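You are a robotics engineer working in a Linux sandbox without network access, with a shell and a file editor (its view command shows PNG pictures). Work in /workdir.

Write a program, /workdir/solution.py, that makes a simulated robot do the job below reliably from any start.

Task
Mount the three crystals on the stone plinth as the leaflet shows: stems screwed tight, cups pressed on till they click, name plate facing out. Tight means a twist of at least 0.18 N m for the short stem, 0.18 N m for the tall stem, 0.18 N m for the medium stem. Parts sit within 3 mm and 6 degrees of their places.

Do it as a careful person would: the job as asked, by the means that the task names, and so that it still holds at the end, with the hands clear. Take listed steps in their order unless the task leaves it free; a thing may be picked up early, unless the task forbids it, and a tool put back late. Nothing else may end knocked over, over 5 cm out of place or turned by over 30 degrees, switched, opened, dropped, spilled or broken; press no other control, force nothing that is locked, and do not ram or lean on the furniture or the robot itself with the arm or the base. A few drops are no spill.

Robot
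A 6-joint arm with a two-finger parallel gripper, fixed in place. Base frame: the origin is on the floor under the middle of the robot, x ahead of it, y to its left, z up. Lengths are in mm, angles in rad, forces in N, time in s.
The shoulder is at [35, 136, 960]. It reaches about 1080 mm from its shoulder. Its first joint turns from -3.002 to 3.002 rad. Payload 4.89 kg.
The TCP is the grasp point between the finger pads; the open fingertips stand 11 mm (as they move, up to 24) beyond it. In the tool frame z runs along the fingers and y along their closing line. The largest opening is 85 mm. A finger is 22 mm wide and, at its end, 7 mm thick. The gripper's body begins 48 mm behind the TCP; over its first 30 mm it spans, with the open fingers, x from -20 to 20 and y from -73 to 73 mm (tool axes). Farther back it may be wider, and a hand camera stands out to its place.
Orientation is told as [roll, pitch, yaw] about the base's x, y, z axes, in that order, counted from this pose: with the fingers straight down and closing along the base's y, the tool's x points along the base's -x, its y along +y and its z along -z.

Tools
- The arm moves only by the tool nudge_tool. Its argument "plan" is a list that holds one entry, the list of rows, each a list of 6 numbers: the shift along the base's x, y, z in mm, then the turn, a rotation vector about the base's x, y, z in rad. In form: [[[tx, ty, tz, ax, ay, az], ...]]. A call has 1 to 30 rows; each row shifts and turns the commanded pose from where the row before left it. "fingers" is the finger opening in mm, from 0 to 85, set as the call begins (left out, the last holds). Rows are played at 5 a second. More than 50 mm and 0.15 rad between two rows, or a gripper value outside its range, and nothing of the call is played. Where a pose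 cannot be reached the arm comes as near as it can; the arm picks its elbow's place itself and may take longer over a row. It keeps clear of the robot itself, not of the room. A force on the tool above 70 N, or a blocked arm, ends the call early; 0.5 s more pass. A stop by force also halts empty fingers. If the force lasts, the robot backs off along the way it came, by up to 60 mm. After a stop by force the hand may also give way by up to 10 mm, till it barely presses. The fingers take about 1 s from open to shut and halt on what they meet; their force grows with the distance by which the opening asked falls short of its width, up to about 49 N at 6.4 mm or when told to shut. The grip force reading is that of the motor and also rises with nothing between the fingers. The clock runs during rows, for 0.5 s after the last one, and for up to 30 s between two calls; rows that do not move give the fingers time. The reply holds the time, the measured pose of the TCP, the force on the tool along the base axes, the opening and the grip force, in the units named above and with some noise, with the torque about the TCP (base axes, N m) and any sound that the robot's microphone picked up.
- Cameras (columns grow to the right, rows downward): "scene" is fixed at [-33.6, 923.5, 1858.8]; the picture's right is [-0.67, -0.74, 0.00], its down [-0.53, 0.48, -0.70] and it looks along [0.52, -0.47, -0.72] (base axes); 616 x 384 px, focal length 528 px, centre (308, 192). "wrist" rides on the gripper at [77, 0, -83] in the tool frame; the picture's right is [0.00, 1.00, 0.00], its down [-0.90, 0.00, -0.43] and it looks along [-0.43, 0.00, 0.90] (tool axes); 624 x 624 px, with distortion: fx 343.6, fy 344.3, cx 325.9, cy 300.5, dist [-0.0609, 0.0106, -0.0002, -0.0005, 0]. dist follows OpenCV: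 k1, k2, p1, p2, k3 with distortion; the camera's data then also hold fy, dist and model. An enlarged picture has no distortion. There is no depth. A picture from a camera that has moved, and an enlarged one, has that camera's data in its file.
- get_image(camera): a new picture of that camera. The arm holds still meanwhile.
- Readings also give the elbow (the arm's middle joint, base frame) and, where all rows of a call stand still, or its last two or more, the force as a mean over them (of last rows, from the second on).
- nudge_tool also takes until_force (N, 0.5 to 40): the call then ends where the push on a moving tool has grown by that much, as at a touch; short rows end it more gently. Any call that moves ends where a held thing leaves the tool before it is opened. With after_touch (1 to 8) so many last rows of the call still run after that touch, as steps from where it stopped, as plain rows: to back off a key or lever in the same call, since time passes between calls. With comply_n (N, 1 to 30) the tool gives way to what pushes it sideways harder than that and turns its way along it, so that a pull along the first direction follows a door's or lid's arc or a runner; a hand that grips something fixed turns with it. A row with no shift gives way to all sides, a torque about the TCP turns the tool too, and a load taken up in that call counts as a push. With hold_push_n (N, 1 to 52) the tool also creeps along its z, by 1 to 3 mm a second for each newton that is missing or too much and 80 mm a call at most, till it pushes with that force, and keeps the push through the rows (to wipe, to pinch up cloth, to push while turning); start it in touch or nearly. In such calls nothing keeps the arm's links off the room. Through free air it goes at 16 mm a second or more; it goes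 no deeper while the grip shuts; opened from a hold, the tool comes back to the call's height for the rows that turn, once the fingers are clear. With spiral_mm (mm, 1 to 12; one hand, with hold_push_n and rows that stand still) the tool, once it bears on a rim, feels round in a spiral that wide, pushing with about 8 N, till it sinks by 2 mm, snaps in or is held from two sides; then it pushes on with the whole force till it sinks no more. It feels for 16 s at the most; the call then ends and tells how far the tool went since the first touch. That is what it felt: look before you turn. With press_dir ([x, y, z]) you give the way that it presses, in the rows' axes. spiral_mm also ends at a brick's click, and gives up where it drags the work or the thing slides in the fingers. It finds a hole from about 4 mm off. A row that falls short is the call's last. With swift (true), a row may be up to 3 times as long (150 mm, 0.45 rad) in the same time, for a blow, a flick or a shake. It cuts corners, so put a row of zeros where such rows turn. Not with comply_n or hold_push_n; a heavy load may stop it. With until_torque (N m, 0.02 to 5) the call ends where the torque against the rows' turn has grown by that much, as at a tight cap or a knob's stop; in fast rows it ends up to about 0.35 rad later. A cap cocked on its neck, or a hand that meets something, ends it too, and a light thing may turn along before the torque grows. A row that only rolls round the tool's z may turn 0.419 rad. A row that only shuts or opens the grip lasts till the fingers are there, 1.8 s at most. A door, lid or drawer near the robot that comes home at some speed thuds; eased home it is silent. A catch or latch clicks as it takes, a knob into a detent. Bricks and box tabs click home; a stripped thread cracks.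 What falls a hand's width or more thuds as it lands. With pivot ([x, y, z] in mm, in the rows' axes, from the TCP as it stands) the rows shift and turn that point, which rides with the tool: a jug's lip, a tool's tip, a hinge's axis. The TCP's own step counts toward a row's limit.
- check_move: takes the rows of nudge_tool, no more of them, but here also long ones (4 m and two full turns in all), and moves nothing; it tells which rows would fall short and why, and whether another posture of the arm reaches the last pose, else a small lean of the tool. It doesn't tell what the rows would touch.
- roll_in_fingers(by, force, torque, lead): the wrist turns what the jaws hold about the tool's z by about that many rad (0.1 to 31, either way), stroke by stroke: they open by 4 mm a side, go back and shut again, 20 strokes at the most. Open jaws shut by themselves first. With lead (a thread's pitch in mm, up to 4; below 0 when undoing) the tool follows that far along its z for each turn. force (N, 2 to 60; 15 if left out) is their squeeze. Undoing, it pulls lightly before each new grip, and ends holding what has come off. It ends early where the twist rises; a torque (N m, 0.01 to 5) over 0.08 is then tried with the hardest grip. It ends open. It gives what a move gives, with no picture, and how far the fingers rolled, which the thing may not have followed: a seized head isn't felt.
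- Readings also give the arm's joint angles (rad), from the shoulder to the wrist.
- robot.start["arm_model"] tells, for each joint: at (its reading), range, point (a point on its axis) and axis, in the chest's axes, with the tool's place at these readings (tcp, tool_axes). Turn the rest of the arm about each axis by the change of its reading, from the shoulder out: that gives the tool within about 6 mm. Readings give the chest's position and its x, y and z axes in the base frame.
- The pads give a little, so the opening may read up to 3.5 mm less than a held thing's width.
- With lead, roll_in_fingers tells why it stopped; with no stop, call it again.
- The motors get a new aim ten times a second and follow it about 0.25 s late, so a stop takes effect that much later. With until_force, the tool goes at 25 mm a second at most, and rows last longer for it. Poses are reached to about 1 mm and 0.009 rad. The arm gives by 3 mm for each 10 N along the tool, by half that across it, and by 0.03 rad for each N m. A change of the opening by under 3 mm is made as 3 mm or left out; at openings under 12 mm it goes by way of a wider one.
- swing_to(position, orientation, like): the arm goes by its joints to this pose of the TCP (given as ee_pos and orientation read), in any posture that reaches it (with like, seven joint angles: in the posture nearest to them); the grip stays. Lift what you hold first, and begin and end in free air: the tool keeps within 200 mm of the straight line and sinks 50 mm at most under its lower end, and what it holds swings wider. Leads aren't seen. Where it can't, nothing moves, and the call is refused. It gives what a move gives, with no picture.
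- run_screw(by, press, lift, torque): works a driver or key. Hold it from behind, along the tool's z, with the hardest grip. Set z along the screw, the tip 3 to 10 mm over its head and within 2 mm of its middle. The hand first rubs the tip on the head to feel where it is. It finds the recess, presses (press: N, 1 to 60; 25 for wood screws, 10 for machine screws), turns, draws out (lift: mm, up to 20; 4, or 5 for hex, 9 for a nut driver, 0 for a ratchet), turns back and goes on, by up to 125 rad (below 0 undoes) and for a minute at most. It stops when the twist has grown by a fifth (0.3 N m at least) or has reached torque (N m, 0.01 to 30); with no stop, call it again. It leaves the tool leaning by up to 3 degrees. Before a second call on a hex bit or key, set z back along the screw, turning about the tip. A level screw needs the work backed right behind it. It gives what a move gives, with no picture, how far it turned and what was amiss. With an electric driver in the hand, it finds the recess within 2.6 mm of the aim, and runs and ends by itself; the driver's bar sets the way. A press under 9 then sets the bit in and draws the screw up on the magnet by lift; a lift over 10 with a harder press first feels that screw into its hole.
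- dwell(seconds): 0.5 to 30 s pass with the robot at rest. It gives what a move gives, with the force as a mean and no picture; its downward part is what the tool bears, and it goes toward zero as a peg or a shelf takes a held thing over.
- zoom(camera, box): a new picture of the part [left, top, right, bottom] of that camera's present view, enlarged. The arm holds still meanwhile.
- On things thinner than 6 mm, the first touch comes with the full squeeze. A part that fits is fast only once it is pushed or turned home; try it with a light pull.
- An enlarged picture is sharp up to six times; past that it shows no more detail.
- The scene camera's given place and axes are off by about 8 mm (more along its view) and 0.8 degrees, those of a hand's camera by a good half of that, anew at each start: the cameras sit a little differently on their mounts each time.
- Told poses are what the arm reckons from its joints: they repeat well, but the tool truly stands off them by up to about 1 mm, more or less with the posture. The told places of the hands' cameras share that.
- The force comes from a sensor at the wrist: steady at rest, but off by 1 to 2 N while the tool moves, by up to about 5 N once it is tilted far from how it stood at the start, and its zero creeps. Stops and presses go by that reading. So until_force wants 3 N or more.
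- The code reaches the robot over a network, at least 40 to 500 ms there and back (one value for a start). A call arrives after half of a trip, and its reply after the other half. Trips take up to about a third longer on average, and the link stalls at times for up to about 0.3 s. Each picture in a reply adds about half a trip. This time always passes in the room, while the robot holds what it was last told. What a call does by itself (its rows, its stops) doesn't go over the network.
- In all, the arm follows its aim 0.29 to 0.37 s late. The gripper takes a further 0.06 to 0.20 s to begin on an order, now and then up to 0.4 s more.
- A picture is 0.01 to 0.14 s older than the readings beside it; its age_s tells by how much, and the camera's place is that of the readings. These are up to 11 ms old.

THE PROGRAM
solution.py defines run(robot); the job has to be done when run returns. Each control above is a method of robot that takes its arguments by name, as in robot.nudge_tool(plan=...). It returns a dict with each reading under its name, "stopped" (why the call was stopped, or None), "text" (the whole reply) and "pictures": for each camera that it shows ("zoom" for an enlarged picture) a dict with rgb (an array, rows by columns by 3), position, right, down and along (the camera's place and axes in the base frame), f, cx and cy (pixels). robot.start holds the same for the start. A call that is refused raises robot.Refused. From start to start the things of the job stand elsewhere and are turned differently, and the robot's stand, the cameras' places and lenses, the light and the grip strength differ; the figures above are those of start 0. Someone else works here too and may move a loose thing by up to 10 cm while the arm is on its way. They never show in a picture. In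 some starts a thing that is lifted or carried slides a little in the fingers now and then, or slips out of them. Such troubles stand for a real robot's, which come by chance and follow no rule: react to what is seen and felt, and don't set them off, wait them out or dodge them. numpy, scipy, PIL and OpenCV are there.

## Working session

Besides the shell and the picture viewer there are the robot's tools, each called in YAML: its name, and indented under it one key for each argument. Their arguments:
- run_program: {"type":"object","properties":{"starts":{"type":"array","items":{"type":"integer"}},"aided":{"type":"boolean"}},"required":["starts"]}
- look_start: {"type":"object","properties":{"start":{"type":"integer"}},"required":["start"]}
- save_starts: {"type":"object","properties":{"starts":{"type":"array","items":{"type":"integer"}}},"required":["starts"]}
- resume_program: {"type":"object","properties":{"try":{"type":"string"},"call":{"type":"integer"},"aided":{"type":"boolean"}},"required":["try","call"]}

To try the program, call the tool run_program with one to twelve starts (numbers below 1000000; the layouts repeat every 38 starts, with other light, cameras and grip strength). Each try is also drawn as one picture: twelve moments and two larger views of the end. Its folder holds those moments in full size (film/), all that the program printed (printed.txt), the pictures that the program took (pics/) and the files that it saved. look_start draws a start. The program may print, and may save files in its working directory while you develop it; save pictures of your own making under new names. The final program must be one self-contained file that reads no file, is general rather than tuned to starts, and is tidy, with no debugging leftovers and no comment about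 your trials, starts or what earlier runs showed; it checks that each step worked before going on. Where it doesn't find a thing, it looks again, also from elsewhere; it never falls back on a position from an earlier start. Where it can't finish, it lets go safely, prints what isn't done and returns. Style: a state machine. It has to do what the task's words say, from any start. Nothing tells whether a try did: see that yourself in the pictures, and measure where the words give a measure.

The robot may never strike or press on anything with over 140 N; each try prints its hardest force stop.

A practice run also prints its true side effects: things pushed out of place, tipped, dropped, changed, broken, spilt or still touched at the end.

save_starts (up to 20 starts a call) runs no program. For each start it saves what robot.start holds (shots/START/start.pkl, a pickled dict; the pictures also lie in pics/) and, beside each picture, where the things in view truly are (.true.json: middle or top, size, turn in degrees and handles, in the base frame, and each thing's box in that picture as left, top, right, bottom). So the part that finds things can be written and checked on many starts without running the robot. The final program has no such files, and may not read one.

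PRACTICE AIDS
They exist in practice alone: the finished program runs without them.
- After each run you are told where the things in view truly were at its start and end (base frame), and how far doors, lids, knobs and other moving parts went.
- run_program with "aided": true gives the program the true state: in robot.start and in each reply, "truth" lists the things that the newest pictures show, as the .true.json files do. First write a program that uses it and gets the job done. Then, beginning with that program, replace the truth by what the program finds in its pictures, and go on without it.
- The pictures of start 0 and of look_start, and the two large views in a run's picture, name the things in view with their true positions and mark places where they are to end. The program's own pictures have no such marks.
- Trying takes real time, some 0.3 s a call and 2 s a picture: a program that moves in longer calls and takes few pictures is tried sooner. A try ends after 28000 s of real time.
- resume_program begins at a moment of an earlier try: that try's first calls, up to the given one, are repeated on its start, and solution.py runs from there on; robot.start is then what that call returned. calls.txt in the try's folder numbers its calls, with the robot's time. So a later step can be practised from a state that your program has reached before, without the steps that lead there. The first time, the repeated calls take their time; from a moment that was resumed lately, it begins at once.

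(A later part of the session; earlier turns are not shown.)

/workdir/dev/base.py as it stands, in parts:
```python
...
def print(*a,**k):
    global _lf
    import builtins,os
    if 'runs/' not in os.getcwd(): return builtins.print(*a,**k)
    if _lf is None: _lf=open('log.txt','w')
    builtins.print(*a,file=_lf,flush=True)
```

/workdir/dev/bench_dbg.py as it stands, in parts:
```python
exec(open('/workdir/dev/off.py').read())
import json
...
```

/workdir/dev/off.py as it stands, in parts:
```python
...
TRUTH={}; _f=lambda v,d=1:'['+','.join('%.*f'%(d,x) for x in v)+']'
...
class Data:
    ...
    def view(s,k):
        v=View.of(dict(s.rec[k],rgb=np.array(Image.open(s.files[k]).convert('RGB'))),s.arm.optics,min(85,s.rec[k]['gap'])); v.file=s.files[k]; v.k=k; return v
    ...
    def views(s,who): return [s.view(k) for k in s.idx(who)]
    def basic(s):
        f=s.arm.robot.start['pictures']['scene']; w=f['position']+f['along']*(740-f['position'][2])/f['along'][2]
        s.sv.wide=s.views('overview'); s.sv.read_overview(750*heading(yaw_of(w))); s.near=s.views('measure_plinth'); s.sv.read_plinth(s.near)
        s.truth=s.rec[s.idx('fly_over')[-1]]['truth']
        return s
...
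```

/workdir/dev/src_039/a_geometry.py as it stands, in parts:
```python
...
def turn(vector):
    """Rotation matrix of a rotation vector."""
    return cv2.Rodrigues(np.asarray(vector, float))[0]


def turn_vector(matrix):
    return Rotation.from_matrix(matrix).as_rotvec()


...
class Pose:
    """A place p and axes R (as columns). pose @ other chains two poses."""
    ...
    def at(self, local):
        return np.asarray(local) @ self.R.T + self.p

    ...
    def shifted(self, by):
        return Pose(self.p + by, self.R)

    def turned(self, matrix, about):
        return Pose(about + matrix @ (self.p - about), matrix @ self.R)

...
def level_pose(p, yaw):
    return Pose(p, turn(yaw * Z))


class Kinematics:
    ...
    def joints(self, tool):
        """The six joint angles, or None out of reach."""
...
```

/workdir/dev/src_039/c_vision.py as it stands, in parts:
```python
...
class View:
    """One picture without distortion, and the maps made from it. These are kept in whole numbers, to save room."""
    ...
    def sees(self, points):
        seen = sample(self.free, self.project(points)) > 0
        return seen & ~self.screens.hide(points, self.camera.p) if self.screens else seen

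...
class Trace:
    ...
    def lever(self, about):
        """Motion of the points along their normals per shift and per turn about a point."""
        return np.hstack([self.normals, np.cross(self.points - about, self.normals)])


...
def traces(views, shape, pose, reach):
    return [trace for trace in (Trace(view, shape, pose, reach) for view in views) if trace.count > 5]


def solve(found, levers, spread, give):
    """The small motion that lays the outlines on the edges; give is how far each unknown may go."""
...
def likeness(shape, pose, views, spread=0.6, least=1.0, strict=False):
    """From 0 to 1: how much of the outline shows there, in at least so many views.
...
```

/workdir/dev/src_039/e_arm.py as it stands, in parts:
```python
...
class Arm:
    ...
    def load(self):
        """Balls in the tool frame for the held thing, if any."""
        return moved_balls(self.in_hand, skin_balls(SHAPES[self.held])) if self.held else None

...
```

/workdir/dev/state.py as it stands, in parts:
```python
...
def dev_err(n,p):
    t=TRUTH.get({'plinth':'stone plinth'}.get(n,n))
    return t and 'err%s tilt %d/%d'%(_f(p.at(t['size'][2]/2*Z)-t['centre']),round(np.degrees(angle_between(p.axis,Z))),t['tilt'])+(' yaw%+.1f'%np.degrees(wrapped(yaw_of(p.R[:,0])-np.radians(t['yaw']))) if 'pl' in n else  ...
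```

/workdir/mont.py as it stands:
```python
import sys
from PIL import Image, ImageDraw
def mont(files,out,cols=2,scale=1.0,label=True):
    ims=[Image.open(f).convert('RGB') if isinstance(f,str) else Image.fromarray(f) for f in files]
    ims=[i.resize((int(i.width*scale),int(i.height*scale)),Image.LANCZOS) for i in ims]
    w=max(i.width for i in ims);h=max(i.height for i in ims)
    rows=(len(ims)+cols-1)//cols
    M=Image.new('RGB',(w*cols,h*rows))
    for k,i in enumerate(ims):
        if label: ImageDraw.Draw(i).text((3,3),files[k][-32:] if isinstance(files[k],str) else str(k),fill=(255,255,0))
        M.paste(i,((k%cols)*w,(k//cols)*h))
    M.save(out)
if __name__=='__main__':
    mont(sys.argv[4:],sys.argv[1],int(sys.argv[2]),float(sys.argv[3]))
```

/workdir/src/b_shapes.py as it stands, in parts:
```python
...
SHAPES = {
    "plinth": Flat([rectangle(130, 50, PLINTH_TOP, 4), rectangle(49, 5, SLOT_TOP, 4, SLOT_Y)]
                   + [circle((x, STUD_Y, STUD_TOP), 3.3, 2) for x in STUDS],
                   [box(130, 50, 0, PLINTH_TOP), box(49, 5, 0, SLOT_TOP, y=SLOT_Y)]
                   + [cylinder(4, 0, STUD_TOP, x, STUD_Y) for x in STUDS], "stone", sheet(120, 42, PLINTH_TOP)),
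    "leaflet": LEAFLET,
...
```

```bash
cd /workdir && sed -n '/^class Kinematics/,$p' src/a_geometry.py; sed -n 13,20p src/c_vision.py; python - <<'E'
import pickle
s=pickle.load(open('/workdir/shots/0/start.pkl','rb')); print(s['arm_model'])
E
```

```text
class Kinematics:
    """Closed-form joint angles for the elbow-up posture, with lengths from the arm model."""

    def __init__(self, start):
        model = start["arm_model"]
        used = [0, 1, 3, 4, 5, 6]
        point = np.array(model["point"])[used]
        axis = np.array(model["axis"])[used]
        self.limits = np.array(model["range"])[used]
        self.base = point[0] + start["chest position"]
        self.upper = np.linalg.norm(np.cross(point[2] - point[1], axis[1]))
        self.fore = np.linalg.norm(np.cross(point[3] - point[2], axis[1]))
        self.aside = (point[4] - point[0]) @ axis[1]
        self.wrist = abs((point[5] - point[4]) @ axis[4])
        self.hand = (np.array(model["tcp"]) - point[4]) @ axis[5]

    def joints(self, tool):
        """The six joint angles, or None out of reach."""
        w = tool.p - self.hand * tool.axis - self.base
        radius = np.hypot(w[0], w[1])
        if radius < 1.5 * self.aside:
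            return None
        swing = yaw_of(w) - np.arcsin(self.aside / radius)
        m = turn(-swing * Z) @ tool.R @ FINGERS_DOWN
        pitch = np.arctan2(m[0, 2], m[2, 2])
        out = w @ heading(swing) - self.wrist * np.cos(pitch)
        up = w[2] + self.wrist * np.sin(pitch)
        bend = (out ** 2 + up ** 2 - self.upper ** 2 - self.fore ** 2) / (2 * self.upper * self.fore)
        if abs(bend) > 1:
            return None
        elbow = np.arccos(bend)
        lift = np.arctan2(out, up) - np.arctan2(self.fore * np.sin(elbow), self.upper + self.fore * bend)
        return np.array([swing, lift, elbow, lift + elbow - pitch,
                         np.pi / 2 + np.arcsin(np.clip(m[1, 2], -1, 1)), -np.arctan2(m[1, 0], m[1, 1])])

    def easy_joints(self, tool, spare=1.0):
        """The joint angles if they keep away from limits and singular postures, else None."""
        q = self.joints(tool)
        if q is None or abs(q[4] - np.pi / 2) > 1.4 - 0.15 * spare:
            return None
        margin = spare * np.array([0.1, 0.1, 0.3, 0.15, 0.1, 0.1])
        return q if np.all((q > self.limits[:, 0] + margin) & (q < self.limits[:, 1] - margin)) else None

    @staticmethod
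    def wrist_angles(q):
        """The hand's pitch, side lean and spin relative to the arm's plane."""
        return np.array([q[1] + q[2] - q[3], np.pi / 2 - q[4], -q[5]])

    def posed(self, point, wrist, local=(0, 0, 0)):
        """The tool pose with these wrist angles that puts a point of the tool frame at point."""
        R = turn(wrist[0] * Y) @ turn(wrist[1] * X) @ turn(wrist[2] * Z) @ FINGERS_DOWN
        aside = self.aside + R[1] @ (self.hand * Z + local)
        away = point - self.base
        R = turn((yaw_of(away) - np.arcsin(np.clip(aside / np.hypot(*away[:2]), -1, 1))) * Z) @ R
        return Pose(point - R @ local, R)

    def link_balls(self, q):
        """Balls (x, y, z, radius) that cover the arm from the elbow to the wrist."""
        frame = level_pose(self.base, q[0])
        elbow = self.upper * np.array([np.sin(q[1]), 0, np.cos(q[1])])
        wrist = elbow + self.fore * np.array([np.sin(q[1] + q[2]), 0, np.cos(q[1] + q[2])])
        onward = turn((q[1] + q[2] - q[3]) * Y)[:, 0]
        centres = [wrist + t * (elbow - wrist) for t in np.linspace(-0.1, 1, 9)]
        centres += [elbow - y * Y for y in (75, 150)] + [wrist + y * Y for y in (-20, 45, 90, self.aside)]
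        centres += [wrist + self.aside * Y + t * onward for t in (-48, -10, 50)]
        return np.column_stack([frame.at(centres), np.full(len(centres), 48.0)])


class Optics:
    """What is learnt about the hand camera: its offset on the mount and the bench's tint in it."""

    def __init__(self):
        self.offset = Pose()
        self.tint = np.zeros(2)


{'at': [0.18483, -0.04259, 0.0, 1.89037, 1.84795, 1.56992, 0.18518], 'range': [[-2.96706, 2.96706], [-1.65806, 1.95477], [0.0, 0.0], [0.03491, 2.86234], [-1.15192, 4.76475], [-2.96706, 2.96706], [-3.05433, 3.05433]], 'point': [[60.0, 0.0, 0.0], [34.6, 135.6, 0.0], [34.6, 135.6, 0.0], [40.9, 3.6, 424.6], [411.6, 72.9, 317.4], [388.2, 197.7, 317.4], [486.5, 216.2, 217.4]], 'axis': [[0.0, 0.0, 1.0], [-0.1838, 0.983, 0.0], [0.0, 0.0, 0.0], [-0.1838, 0.983, 0.0], [0.1838, -0.983, 0.0], [-0.983, -0.1838, -0.0001], [-0.0001, 0.0009, -1.0]], 'slides': [False, False, False, False, False, False, False], 'tcp': [486.5, 216.3, 75.4], 'tool_axes': [[-1.0, 0.0003, 0.0001], [0.0003, 1.0, 0.0009], [-0.0001, 0.0009, -1.0]]}
```

```bash
cd /workdir && cat > dev/jcal.py <<'E'
exec(open('/workdir/dev/off.py').read())
sh=SHAPES['plinth']
def screws(K,tool):
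    q=K.joints(tool); fr=level_pose(K.base,q[0])
    elbow=K.upper*np.array([np.sin(q[1]),0,np.cos(q[1])]); wrist=elbow+K.fore*np.array([np.sin(q[1]+q[2]),0,np.cos(q[1]+q[2])]); on=turn((q[1]+q[2]-q[3])*Y)[:,0]
    A=np.array([Y,Y,Y,on])@fr.R.T; C=fr.at([np.zeros(3),elbow,wrist,wrist+K.aside*Y])
    return A,C
def camera(v):
    c=v.told@v.optics.offset; d=getattr(v.optics,'dq',None)
    if d is None or not hasattr(v,'A'): return c
    return Pose(c.p+d@np.cross(v.A,c.p-v.C),turn(d@v.A)@c.R)
View.camera=property(camera)
def cal(optics,plinth,views,spreads,gq):
    for spread in spreads:
        found = traces(views, sh, plinth, 3 * spread)
        levers = [np.hstack([t.lever(plinth.p), -t.lever(t.view.camera.p) @ np.hstack([np.kron(np.eye(2), t.view.camera.R),np.hstack([np.cross(t.view.A,t.view.camera.p-t.view.C),t.view.A]).T])]) for t in found]
        step = solve(found, levers, spread, (8, 8, 2, 0, 0, 0.1, 4, 4, 4, 0.008, 0.008, 0.008)+gq)
        plinth = plinth.turned(turn(step[3:6]), plinth.p).shifted(step[:3])
        optics.offset = optics.offset @ Pose(step[6:9], turn(step[9:12])); optics.dq=optics.dq+step[12:]
    return plinth
for d in sorted(glob.glob('/workdir/runs/041*'))[2:]:
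  D=Data(d).basic(); TRUTH.update(D.truth); p=D.scene.poses['plinth']; o=D.arm.optics; F=[v for v in D.views('fly_over') if v.sees(p.at(sh.patch)).mean()>0.4]
  for v in F+D.near+D.sv.wide: v.A,v.C=screws(D.arm.kinematics,v.tool)
  o.dq=np.zeros(4)
  def rep(tag,p): print('  ',tag,dev_err('plinth',p).replace(' tilt 0/0',''),o.offset.p.round(1),np.degrees(turn_vector(o.offset.R)),np.degrees(o.dq),'near %.3f fly %.3f'%(likeness(sh,p,D.near,0.3),likeness(sh,p,F,0.3)))
  print(d[-8:]); rep('cur ',p); o0=o.offset
  q=cal(o,p,D.near+F,(1.5,1.2,1,1,0.7,0.7,0.5,0.5,0.4,0.4),(0.001,)*4); rep('joint',q)
E
OMP_NUM_THREADS=1 timeout 550 python dev/jcal.py
```

```text
_start49
   cur  err[0.7,-0.1,0.1] yaw-0.6 [ 1.1 -2.  -4. ] [ 0.23 -0.14 -0.15] [0. 0. 0. 0.] near 0.843 fly 0.697
   joint err[0.7,-0.6,-0.2] yaw-0.5 [ 1.  -2.  -4.1] [ 0.2  -0.1  -0.21] [ 0.07 -0.06  0.06 -0.06] near 0.856 fly 0.803
_start50
   cur  err[-0.6,0.1,-0.3] yaw-0.1 [ 1.6 -3.7 -9.6] [-0.63 -0.35  0.21] [0. 0. 0. 0.] near 0.880 fly 0.804
   joint err[-0.5,0.2,-0.8] yaw-0.1 [ 1.6 -3.4 -9.5] [-0.57 -0.34  0.18] [ 0.05  0.   -0.03  0.01] near 0.880 fly 0.822
_start51
   cur  err[0.8,-0.6,-0.3] yaw-0.3 [ 0.3  0.  -7.7] [ 0.4  -0.71 -0.26] [0. 0. 0. 0.] near 0.848 fly 0.745
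   joint err[1.6,-0.6,0.1] yaw-0.3 [ 0.3  0.2 -7.6] [ 0.43 -0.73 -0.25] [-0.04  0.02 -0.04  0.09] near 0.858 fly 0.785
_start52
   cur  err[-0.6,0.1,0.1] yaw+0.1 [ 1.6 -2.1 -3.6] [0.57 0.26 0.54] [0. 0. 0. 0.] near 0.858 fly 0.680
   joint err[-1.0,0.0,-3.1] yaw+0.1 [ 1.5 -2.1 -3.7] [0.57 0.29 0.53] [ 0.19  0.04 -0.09 -0.01] near 0.858 fly 0.728
_start53
   cur  err[0.2,0.0,-0.5] yaw+0.4 [ 0.7 -0.6 -4. ] [0.24 0.07 0.42] [0. 0. 0. 0.] near 0.876 fly 0.776
   joint err[0.2,0.4,-0.9] yaw+0.3 [ 0.5 -0.6 -3.9] [0.24 0.08 0.47] [ 0.02  0.01 -0.03  0.04] near 0.874 fly 0.845
_start54
   cur  err[-0.1,-0.0,-0.5] yaw-0.4 [ 1.8  1.8 -1.7] [-0.01  0.34 -0.03] [0. 0. 0. 0.] near 0.848 fly 0.782
   joint err[-0.1,0.3,-1.6] yaw-0.4 [ 1.8  2.  -1.9] [ 0.    0.34 -0.03] [ 0.14 -0.06  0.01  0.04] near 0.860 fly 0.817
_start55
   cur  err[-1.6,0.1,0.2] yaw-0.6 [ 2.7  4.2 -2.4] [-0.52 -0.31 -0.25] [0. 0. 0. 0.] near 0.682 fly 0.400
   joint err[-0.5,-2.1,-1.6] yaw-0.5 [ 1.8  4.8 -1.6] [-0.35 -0.09 -0.34] [ 0.1   0.13 -0.38 -0.24] near 0.820 fly 0.786
_start56
   cur  err[-0.4,-0.3,-0.7] yaw-0.5 [  2.1   0.9 -14.2] [-0.33 -0.13  0.08] [0. 0. 0. 0.] near 0.845 fly 0.761
   joint err[-0.4,0.0,-2.3] yaw-0.4 [  2.1   0.7 -14.4] [-0.39 -0.12  0.06] [ 0.16 -0.03 -0.03  0.04] near 0.851 fly 0.804
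```

```bash
cd /workdir && ls && wc -l src/* && cat src/f_survey.py
```

```text
build.py
dev
lg.sh
mont.py
pics
runs
scenes
seg.sh
shots
sm.sh
solution.py
src
start0
tr.py
   171 src/a_geometry.py
   344 src/b_shapes.py
   331 src/c_vision.py
   226 src/d_scene.py
   203 src/e_arm.py
   452 src/f_survey.py
   409 src/g_planner.py
   307 src/h_fitter.py
   250 src/i_job.py
  2693 total
# ---------------------------------------------------------------- finding things

SURE, POSSIBLE = 0.43, 0.28  # likenesses at which a thing counts as found, and as worth a closer look
RIM = 20.0  # the bench's wooden rim, which looks much like brass, is searched apart


def level_attitudes(height=0.0, period=2 * np.pi, step=0.07):
    return [level_pose(height * Z, yaw) for yaw in np.arange(0, period, step)]


def is_upright(pose):
    return bool(pose.axis[2] > 0.999)


def resting_attitudes(shape, heights, leaning):
    """The ways a round thing can lie with its lowest point at one of these heights, if asked also propped up."""
    if isinstance(shape, Ball):
        return [Pose(height * Z) for height in heights]
    corners = np.array([(side * (r + x), 0, z + end * half) for x, _, z, r, _, half, _ in shape.solids
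                        for side in (-1, 1) for end in (-1, 1)])
    hull = cv2.convexHull(np.float32(corners[:, ::2]))[:, 0].astype(float)
    centre = shape.patch.mean(0) * Z
    tilts = list(np.linspace(0, np.pi, 13)) if leaning else []
    for a, b in zip(hull, np.roll(hull, -1, axis=0)):
        along, length = unit(b - a), np.linalg.norm(b - a)
        if a[0] + b[0] > -0.1 and length > 11 and -4 < (centre[::2] - a) @ along < length + 4 and not leaning:
            tilts.append(np.arctan2(along[1], along[0]))
    attitudes = []
    for tilt in (tilt for tilt in tilts if abs(tilt) < 2.4 or shape.height < 40):  # only a cup stands on its head
        tipped = turn(tilt * Y)
        count = int(np.pi * max(shape.height, 2 * shape.radius) * abs(np.sin(tilt)) / 6.5)
        yaws = np.arange(count) * 2 * np.pi / count if count else np.arange(0, shape.symmetry or 0.1, 0.35)
        for yaw, height in itertools.product(yaws, heights):
            foot = -(tipped @ centre) * [1, 1, 0] + (height - np.min(corners @ tipped[2])) * Z
            attitudes.append(level_pose((0, 0, 0), yaw) @ Pose(foot, tipped))
    return attitudes


def ends_in(holder, offsets, leans=(0,)):
    """The poses of the name plate standing on one end in its holder, at these offsets along the slot."""
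    return [holder @ facing @ Pose(R=turn(lean * X)) @ Pose((x - 15 * side, 0, 45), turn(side * np.pi / 2 * Y))
            for x, lean, facing, side in itertools.product(offsets, leans, (Pose(), HALF_TURN), (-1, 1))]


def lettering(pose, views, heights):
    """From 0 (blank) to 1: how plainly letters show at these heights on the name plate's front; 0.5 if out of sight."""
    points = pose.at([(x, -1.5, z) for z in heights for x in np.arange(-32, 32, 0.5)])
    found = []
    for view in views:
        seen = view.sees(points)
        if seen.mean() > 0.6 and -unit(pose.local(view.camera.p))[1] > max(0.25, 0.65 * view.grain(pose.p)):
            light = np.log(sample(view.rgb, view.project(points)).mean(1) + 12).reshape(len(heights), -1)
            ripple = ndimage.uniform_filter1d(light, 3) - ndimage.uniform_filter1d(light, 17)
            found.append(np.median(np.abs(ripple.ravel()[seen])))
    return ramp(np.mean(found), 0.05, 0.12) if found else 0.5


def read_name_plate(score, pose, views):
    """Turns a fit of the name plate so that its title line is at the top, and marks it down if its front is blank."""
    flips = pose, pose.turned(turn(np.pi * pose.R[:, 1]), pose.at(SHAPES["name plate"].middle))
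    titles = [lettering(flip, views, (21, 22.5, 24)) for flip in flips]
    return score * min(1.0, 0.4 + 1.2 * max(titles)), flips[int(titles[1] > titles[0] + 0.2)]


class Surveyor:
    """Looks for things with the hand camera and keeps the scene up to date."""

    def __init__(self, arm, scene):
        self.arm, self.scene = arm, scene
        self.wide = []
        self.doubted = collections.defaultdict(list)  # places where a thing was believed to be, and was not had
        self.hunches = collections.defaultdict(list)  # places where a missing thing was looked for from close by

    def doubt(self, name):
        self.doubted[name].append(self.scene.poses.pop(name).at(SHAPES[name].middle))

    def weighed(self, name, score, pose):
        """Marks a likeness down toward the merely possible for each time that its place has led nowhere."""
        times = sum(np.linalg.norm(pose.at(SHAPES[name].middle) - point) < 20 for point in self.doubted[name])
        return min(score, POSSIBLE + (score - POSSIBLE) * 0.5 ** times)

    def hunch(self, name):
        """The next place to look for a missing part from close by: at something unnamed, or else round the plinth."""
        scene, plinth, tried = self.scene, self.scene.poses["plinth"], self.hunches[name]
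        steps = np.arange(-450, 451, 150)
        for points in (scene.bench.frame.at(scene.clutter[:, :3] * [1, 1, 0]), grid(plinth, steps, steps).reshape(-1, 3)):
            for away, point in sorted(zip(np.linalg.norm(points - plinth.p, axis=1), points), key=lambda entry: entry[0]):
                if away < 600 and scene.bench.inset(point) > 0 and all(np.linalg.norm(point - old) > 140 for old in tried):
                    tried.append(point)
                    return point
        return None

    def spots(self, views, shape, near, radius, step, height, least=0.5):
        """Places on the bench near a point above which one of the thing's colours is seen at that height."""
        bench = self.scene.bench
        x, y, _ = bench.frame.local(near)
        steps = np.arange(-radius, radius, step)
        points = grid(bench.frame, x + steps, y + steps)
        keep = (bench.inset(points) > -10) & (np.linalg.norm((points - near)[..., :2], axis=2) < radius)
        kinds = {shape.colour_from(shape.middle + side) for side in (Y, -Y)}
        tone = sum(mosaic(views, points + height * Z, kind)[0] for kind in kinds)
        return points[keep & (tone > least)]

    def find_flat(self, name, views, near, radius, grain, attitudes, least=0.5):
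        """The best (likeness, pose) pairs for a level thing."""
        shape = SHAPES[name]
        spots = self.spots(views, shape, near, radius, 2 * grain, attitudes[0].at(shape.patch.mean(0))[2], least)
        found = []
        for pose in sweep(shape, views, spots, attitudes, grain, 8, 3):
            chosen = best_views(views, pose.at(shape.patch), 5)
            pose = fit(shape, pose, chosen, LEVEL, grain * np.array([1.5, 1.0, 0.6, 0.3, 0.15]))
            found.append((likeness(shape, pose, chosen, grain / 3, min(2.5, len(views) / 3), strict=True), pose))
        return sorted(found, key=lambda entry: -entry[0]) or [(0.0, Pose())]

    def overview(self, swing):
        """From high up, finds the bench and roughly the plinth and the leaflet."""
        arm = self.arm
        fixed = arm.robot.start["pictures"]["scene"]
        watched = fixed["position"] + fixed["along"] * (BENCH_HEIGHT - fixed["position"][2]) / fixed["along"][2]
        ahead = yaw_of(watched) + swing
        self.wide = []
        for lean, pitch in ((0.5, -0.25), (0.0, -0.25), (-0.5, -0.25), (-0.35, 0.1), (0.35, 0.1)):
            R = turn(ahead * Z) @ turn(lean * X) @ turn(pitch * Y) @ FINGERS_DOWN
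            arm.travel(Pose(520 * heading(ahead) + (BENCH_HEIGHT + 640) * Z - R @ CAMERA.p, R), 85)
            self.wide.append(arm.picture([0, 0, *arm.lens["rgb"].shape[1::-1]]))
        self.read_overview(750 * heading(ahead))

    def read_overview(self, near):
        scene = self.scene
        scene.bench = Bench.seen_in(self.wide, self.arm.optics, near)
        score, pose = self.find_flat("plinth", self.wide[1:2], near, 500, 4.0, level_attitudes(), 0.3)[0]
        if score < 0.3:
            raise Trouble("the plinth is not in view")
        scene.poses["plinth"] = pose
        facing = [level_pose((0, 0, 0), yaw_of(-scene.bench.frame.R[:, 1]) + a) for a in np.arange(-0.6, 0.6, 0.04)]
        for name, radius in (("leaflet", 550), ("other leaflet", 1200)):
            for score, pose in self.find_flat(name, self.wide, near, radius, 6.0, facing, 0.1):
                if score > 0.25 and (name == "leaflet" or np.linalg.norm(pose.p - near) > 550):
                    scene.poses[name] = pose
                    break

    def measure_plinth(self):
        """Looks at the plinth from all round, which also tells how the camera sits on the hand."""
        arm, scene = self.arm, self.scene
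        top = scene.poses["plinth"].at(PLINTH_TOP * Z)
        views = []
        for pitch, lean, spin in ((-0.1, -0.4, 0), (0.1, 0.1, -1.4), (-0.3, 0, -2.6), (-0.55, 0, 0),
                                  (-0.1, 0.4, 0.4), (0.0, -0.1, 1.6), (-0.3, 0.1, 2.6)):
            options = (arm.viewpoint(top, (pitch - more, lean, spin), distance)
                       for more in (0, 0.15, 0.3, 0.45) for distance in (300, 350, 400, 450, 500))
            pose = next((pose for pose in options if pose), None)
            if pose:
                arm.travel(pose)
                views.append(arm.close_up(top, 155))
        self.read_plinth(views)

    def read_plinth(self, views):
        scene = self.scene
        plinth = calibrate(self.arm.optics, scene.poses["plinth"], views + self.wide)
        if len(views) < 4 or likeness(SHAPES["plinth"], plinth, views) < 0.5:
            raise Trouble("the plinth could not be measured")
        scene.poses["plinth"] = plinth
        for view, name in itertools.product(self.wide, scene.poses.keys() - {"plinth"}):
            view.hide(scene.poses[name].at(LEAFLET.edges[:, :3]), 9)
        scene.bench = Bench.seen_in(self.wide, self.arm.optics, scene.bench.frame.p)
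        scene.bench.frame.p[2] = plinth.p[2]

    def fly_over(self, twist):
        """Overlapping pictures of the bench on both sides of the plinth."""
        arm, bench = self.arm, self.scene.bench
        middle = bench.frame.local(self.scene.poses["plinth"].p)[1]
        ys = np.linspace(max(middle - 350, bench.low[1] + 200), min(middle + 370, bench.high[1] - 200), 5)
        views = []
        for x, y in [(bench.low[0] + 140, y) for y in ys] + [(bench.low[0] + 340, y) for y in ys[::-1]]:
            point = bench.frame.at((x, y, 0))
            spin = wrapped(yaw_of(bench.frame.R[:, 0]) - yaw_of(point)) + 0.15 + twist / 2
            options = (arm.viewpoint(point, (pitch, lean, spin), distance) for lean in (0, -0.2, 0.2)
                       for pitch in (0.05, -0.1, -0.25, -0.4, -0.55) for distance in (440, 490, 540))
            pose = next((pose for pose in options if pose), None)
            if pose:
                arm.travel(pose, 85)
                views += [arm.picture([0, 0, 350, 350]), arm.picture([274, 0, 624, 350])]
        return views

    def search(self, near, twist):
        """Looks over the bench, and closely round a point if one is given; finds all that is not where it was."""
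        scene = self.scene
        views = []
        if near is not None:
            with contextlib.suppress(Trouble):
                views += self.look_round(np.append(near[:2], scene.bench.level + 20), 170, 360, twist)
        self.read_bench(views + self.fly_over(twist))

    def read_bench(self, views):
        scene = self.scene
        self.follow_plinth(views)
        for name in scene.poses.keys() & {*FIXTURES, *SEATS} - set(scene.mounted):
            if self.judge(name, scene.poses[name], views) < SURE:
                del scene.poses[name]
        scene.clutter = scene.clutter[:0]
        if scene.due and scene.due not in scene.poses:
            for pose in (scene.seats(scene.due)[0].shifted(up * Z) for up in (5.0, 2.5, 0.0)):
                if self.judge(scene.due, pose, views) > SURE + 0.1:
                    scene.poses[scene.due] = pose
        self.read_fixtures(views)
        self.read_parts([name for name in SEATS if name not in scene.poses], views, scene.poses["plinth"].p, 620)
        self.read_clutter(views + self.wide)

    @contextlib.contextmanager
    def screened(self, name, views):
        """For a while, leaves out of the views what other known things hide of this one."""
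        screens = self.scene.screens(name, self.arm.held)
        for view in views:
            view.screens = screens
        yield
        for view in views:
            view.screens = None

    def judge(self, name, pose, views):
        """The likeness of a thing at, or within a hair of, a pose."""
        shape = SHAPES[name]
        chosen = best_views(views, pose.at(shape.patch), 6)
        with self.screened(name, chosen):
            pose = fit(shape, pose, chosen, UPRIGHT, (1.2, 0.8, 0.5))
            score = likeness(shape, pose, chosen, strict=True)
            if name == "name plate":
                score, _ = read_name_plate(score, pose, chosen)
        print("JUDGE", name, round(score, 2))  # DEV
        return self.weighed(name, score, pose)

    def follow_plinth(self, views):
        """Finds the plinth again if it has been moved."""
        old = self.scene.poses["plinth"]
        still = self.judge("plinth", old, views)
        if still < 0.6:
            score, pose = max(((self.judge("plinth", pose, views), pose) for _, pose in self.find_flat(
                "plinth", views, old.p, 200, 3.0, [Pose(R=turn(a * Z) @ old.R) for a in np.arange(-1.2, 1.2, 0.05)], -1)),
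                key=lambda entry: entry[0])
            if score > max(still + 0.05, POSSIBLE):
                self.scene.move_plinth(pose)

    def read_fixtures(self, views):
        """Finds the two boards, the name plate in its holder and the step plate on its rest."""
        poses = self.scene.poses
        for name, least, attitudes in (
                ("crystal board", 0.3, level_attitudes()), ("peg board", 0.3, level_attitudes(0, np.pi)),
                ("step plate", 0.58, level_attitudes(REST_TOP, np.pi)), ("plate rest", 0.3, level_attitudes(0, np.pi))):
            found = [] if name in poses else self.find_flat(name, views, poses["plinth"].p, 520, 3.0, attitudes)
            print("FLAT", name, [round(score, 2) for score, _ in found])  # DEV
            found = [(score, pose) for score, pose in found if score > least and self.scene.overlap(name, pose) < 0.1]
            if name == "crystal board":
                found = [(likeness(SHAPES[name], pose, views, strict=True)
                          * (0.2 + likeness(SHAPES["name plate"], pose @ HOLDER, views, 1.0, strict=True)), pose)
                         for _, board in found for pose in (board, board @ HALF_TURN)]
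            if found:
                poses[name] = max(found, key=lambda entry: entry[0])[1]
                if name == "step plate":
                    poses.setdefault("plate rest", poses[name].shifted(-REST_TOP * Z))
        if "name plate" not in poses and "crystal board" in poses:
            if self.judge("name plate", poses["crystal board"] @ HOLDER, views) > SURE:
                poses["name plate"] = poses["crystal board"] @ HOLDER

    def stray_plates(self, name, views, near, radius):
        """(likeness, pose) pairs for a plate that is off its usual place, perhaps aslant on something."""
        shape, scene, rough, found = SHAPES[name], self.scene, [], []
        rests = [Pose()] if name == "step plate" else [LYING, LYING @ HALF_TURN]
        slopes = [(0, 0), (0.1, 0), (0.25, 0), (0, 0.4)] + [(0, 1.0), (0, np.pi / 2)] * (name == "name plate")
        for level in (0, BOARD_TOP, REST_TOP, PLINTH_TOP + 3, STUD_TOP):
            spots = self.spots(views, shape, near, radius, 6.0, level + 5)
            spots = spots[(scene.ground(spots, 25) >= min(level, BOARD_TOP if level <= REST_TOP else PLINTH_TOP))
                          & (scene.ground(spots, -15) <= level) & (scene.bench.inset(spots) > RIM)]
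            for rest, (pitch, roll) in itertools.product(rests, slopes):
                aslant, propped = Pose(R=turn(pitch * Y + roll * X)) @ rest, 0 < pitch + roll < np.pi / 2
                lift = level - aslant.at(skin_balls(shape)[:, :3])[:, 2].min()
                period = 2 * np.pi if pitch or roll else np.pi
                attitudes = [attitude @ aslant for attitude in level_attitudes(lift, period, 8 / shape.size)]
                fitting = spots if propped else spots[scene.ground(spots, 10) <= level]
                rough += sweep(shape, views, fitting, attitudes, 3.0, 3 if propped else 6, 5,
                               lambda at: scene.overlap(name, at) < 0.3)
        if name == "name plate" and "crystal board" in scene.poses:
            rough += ends_in(scene.poses["crystal board"] @ HOLDER, range(-30, 31, 10), (-0.2, -0.1, 0, 0.1, 0.2))[::2]
        for pose in rough:
            chosen = best_views(views, pose.at(shape.patch), 6)
            pose = fit(shape, pose, chosen, FREE, (4, 3, 2, 1.5, 1))
            if likeness(shape, pose, chosen, 1.0, 2.5, strict=True) > 0.2:
                with self.screened(name, chosen):
                    pose = fit(shape, pose, chosen, FREE, (2, 1.5, 1, 0.6, 0.4))
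                    entry = likeness(shape, pose, chosen, least=2.5, strict=True), pose
                    found.append(read_name_plate(*entry, chosen) if name == "name plate" else entry)
        return [(score, pose) for score, pose in found
                if scene.could_rest(name, pose) and scene.bench.inset(pose.at(shape.middle)) > RIM]

    def round_parts(self, name, views, near, radius, leaning):
        """(likeness, pose) pairs for a round part."""
        shape, scene = SHAPES[name], self.scene
        spots = self.spots(views, shape, near, radius, 3.0, min(20.0, shape.height / 2), 0.4)
        raised, outer = scene.ground(spots, 25), scene.bench.inset(spots) < RIM
        rough = []
        for level, at_rim in set(zip(raised, outer)):
            attitudes = resting_attitudes(shape, np.unique([0, min(level, BOARD_TOP), level]), leaning)
            for upright, group in itertools.groupby(sorted(attitudes, key=is_upright), is_upright):
                rough += sweep(shape, views, spots[(raised == level) & (outer == at_rim)], list(group), 1.5,
                               4 if upright or level > BOARD_TOP else 9, allowed=lambda at: scene.overlap(name, at) < 0.3)
        found = []
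        for pose in rough:
            chosen = best_views(views, pose.at(shape.patch[::6]), 6)
            for spreads in ((2.5, 1.8, 1.2, 0.8), (1.2, 0.8, 0.6, 0.5, 0.4)):
                pose = fit(shape, pose, chosen, FREE, spreads)
                score = likeness(shape, pose, chosen, least=2.5, strict=True)
                if score < 0.18 or not scene.could_rest(name, pose):
                    break
            else:
                found.append((score, pose))
        return found

    def candidates(self, name, views, near, radius, leaning):
        """(likeness, pose) pairs for a loose part, the best first."""
        if name in WAISTS:
            found = self.round_parts(name, views, near, radius, leaning)
        else:
            found = [] if leaning else self.stray_plates(name, views, near, radius)
        found = sorted(((self.weighed(name, *entry), entry[1]) for entry in found), key=lambda entry: -entry[0])
        return [(score, pose) for k, (score, pose) in enumerate(found)
                if all(np.linalg.norm(pose.p - other.p) > 5 for _, other in found[:k])]

    def read_parts(self, names, views, near, radius):
        """Finds loose parts so that no two share a place. Doubtful ones are sought again in every attitude."""
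        poses, scores = self.scene.poses, dict.fromkeys(names, 0.0)
        for leaning in (False, True):
            doubtful = [name for name in names if scores[name] < SURE]
            kept = {name: [(scores[name], poses.pop(name))] for name in doubtful if name in poses}
            choices = [{}]
            for name in doubtful:
                found = kept.get(name, []) * leaning + self.candidates(name, views, near, radius, leaning)[:6]
                choices += [{**chosen, name: (score, pose)} for chosen in choices for score, pose in found
                            if all(shared(name, pose, other, there) < 0.12 for other, (_, there) in chosen.items())]
                choices = sorted(choices, key=lambda chosen: -sum(score ** 3 for score, _ in chosen.values()))[:200]
            for name, (scores[name], pose) in choices[0].items():
                if scores[name] > POSSIBLE:
                    poses[name] = pose
        print("PARTS", {k[:4]: round(v, 2) for k, v in scores.items()})  # DEV

    def read_clutter(self, views):
        """Marks what else stands on the bench: columns behind which no view shows the bare top."""
        scene, bench = self.scene, self.scene.bench
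        points = grid(bench.frame, *(np.arange(a + 45, b - 45, 8.0) for a, b in zip(bench.low, bench.high)))
        filled, heights = np.ones(points.shape[:2], bool), np.zeros(points.shape[:2])
        for height in range(4, 125, 12):
            bare, seen = mosaic(views, points + height * Z, "bench")
            filled &= (bare < 0.2) & (seen >= 2)
            heights[filled] = height + 14
        heights = ndimage.maximum_filter(heights * ndimage.binary_opening(heights > 0, np.ones((2, 2))), 2)[1::2, 1::2]
        cells = bench.frame.local(points[1::2, 1::2][heights > 0]) - 4
        scene.clutter = np.reshape([box(12, 12, 0, h, x, y) for (x, y, _), h in zip(cells, heights[heights > 0])], (-1, 7))
        for name, pose in scene.poses.items():
            scene.place(name, pose)

    def look_round(self, point, radius, distance, twist=0.0):
        """Pictures of what is within radius of a point, from up to three sides."""
        arm = self.arm
        spin = float(np.clip(arm.wrist()[2], -1.0, 1.0))
        options = []
        for pitch, lean in itertools.product((0.2, -0.05, -0.3, -0.55, -0.8), (-0.5, -0.25, 0, 0.25, 0.5)):
            poses = (arm.viewpoint(point, (pitch + twist / 8, lean, spin + twist), distance + more) for more in (0, 60, 120))
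            pose = next((pose for pose in poses if pose), None)
            if pose:
                eye = pose.at(CAMERA.p)
                ray = unit(eye - point)
                options.append((pose, ray, min(ray[2], 0.85) - np.linalg.norm(eye - point) / 1000
                                + self.scene.sight(point, eye) / 30))
        if len(options) < 3:
            raise Trouble("there is no place to look from")

        def worth(triple):
            return sum(merit for _, _, merit in triple) + 2.5 * min(
                min(0.75, np.linalg.norm(a[1] - b[1])) for a, b in itertools.combinations(triple, 2))

        views = []
        for pose, _, _ in sorted(max(itertools.combinations(options, 3), key=worth),
                                 key=lambda option: np.linalg.norm(option[0].p - arm.aim.p)):
            arm.travel(pose, 85)
            views.append(arm.look_past(point, radius))
        return views

    @staticmethod
    def refine(shape, pose, views):
        """The best fit near a pose, with its likeness. What stands nearly plumb is taken to stand plumb."""
        flat = isinstance(shape, Flat)
        starts = [pose] + [pose.shifted(by * pose.axis) for by in ((5,) if flat or is_upright(pose) else (-10, -5, 5, 10))]
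        if isinstance(shape, NamePlate):
            foot = pose.at(shape.middle) - np.abs(pose.R[2]) @ shape.solids[0, 3:6] * Z
            starts += [pose.turned(turn(lean * np.cross(Z, pose.R[:, 1])), foot) for lean in (-0.2, -0.1, 0.1, 0.2)]
        if not flat and shape.symmetry:
            starts += [pose @ level_pose((0, 0, 0), k * shape.symmetry / 4) for k in (1, 2, 3)]
        fits = [fit(shape, start, views, FREE, (3, 2.5, 1.8, 1.2, 0.8, 0.5, 0.3)) for start in starts]
        best = max(fits, key=lambda other: likeness(shape, other, views, 0.4))
        starts = [pose] + [best.shifted(by) for by in 1.7 * np.vstack([np.eye(3), -np.eye(3)])]
        fits = [fit(shape, start, views, FREE, (0.8, 0.5, 0.3, 0.3)) for start in starts]
        best = max(fits + [best], key=lambda other: likeness(shape, other, views, 0.4))
        if flat and angle_between(best.axis, Z) < 0.2:
            level = best.turned(turn_onto(best.axis, Z), best.at(2 * shape.solids[0, :3]))
            level = fit(shape, level, views, UPRIGHT, (0.8, 0.5, 0.3, 0.3))
            best = level if likeness(shape, level, views, 0.4) > 0.8 * likeness(shape, best, views, 0.4) else best
        if angle_between(best.axis, Z) < min(0.08, 3 / shape.size) or isinstance(shape, Ball):
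            best = best.turned(turn_onto(best.axis, Z), best.at(shape.middle))
            best = fit(shape, best, views, UPRIGHT, (0.6, 0.4, 0.3))
        return likeness(shape, best, views), best

    def measure(self, name, pose, views):
        with self.screened(name, views):
            entry = self.refine(SHAPES[name], pose, views)
            return read_name_plate(*entry, views) if name == "name plate" else entry

    def rivals(self, name, pose, views):
        """Convincing (likeness, pose) pairs for a round part about there, which may lie quite another way."""
        found = [self.measure(name, other, views) for leaning in (False, True)
                 for _, other in self.candidates(name, views, pose.at(SHAPES[name].middle), 30, leaning)[:2]]
        print("RIVALS", [round(score, 2) for score, _ in found])  # DEV
        return [(score - 0.02, other) for score, other in found if score > SURE + 0.1]

    def inspect(self, name, twist):
        """Measures a thing from close by, where it is believed to be."""
        shape, pose = SHAPES[name], self.scene.poses.get(name)
        if pose is None:
            raise Lost(f"the {name} is nowhere to be seen", self.hunch(name))
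        views = self.look_round(pose.at(shape.middle), shape.size + 25, max(230, 2.3 * shape.size), twist)
        score, seen = self.measure(name, pose, views)
        if name in WAISTS and (score < SURE or not is_upright(seen)):
            score, seen = max([(score, seen), *self.rivals(name, pose, views)], key=lambda entry: entry[0])
        print("INSPECT", name, round(score, 2), (seen.p - pose.p).round(1), dev_err(name, seen))  # DEV
        if score < SURE:
            raise Lost(f"the {name} is not where it was", pose.p)
        return seen

    def plinth_in_place(self):
        """Whether one picture from where the hand is shows the plinth where it is believed to be."""
        shape, pose = SHAPES["plinth"], self.scene.poses["plinth"]
        views = [self.arm.look_past(pose.at(shape.middle), 160)]
        with self.screened("plinth", views):
            seen = fit(shape, pose, views, LEVEL)
            score = likeness(shape, seen, views, least=0.01)
        print("PLINTH", round(score, 2), round(apart(shape, pose, seen), 1), dev_err("plinth", pose))  # DEV
        return score > 0.3 and apart(shape, pose, seen) < 5.5

    def remeasure_plinth(self, twist):
        try:
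            self.scene.move_plinth(self.inspect("plinth", twist))
        except Lost:
            self.follow_plinth(self.look_round(self.scene.poses["plinth"].p, 260, 450, twist))
            self.scene.move_plinth(self.inspect("plinth", twist))
```

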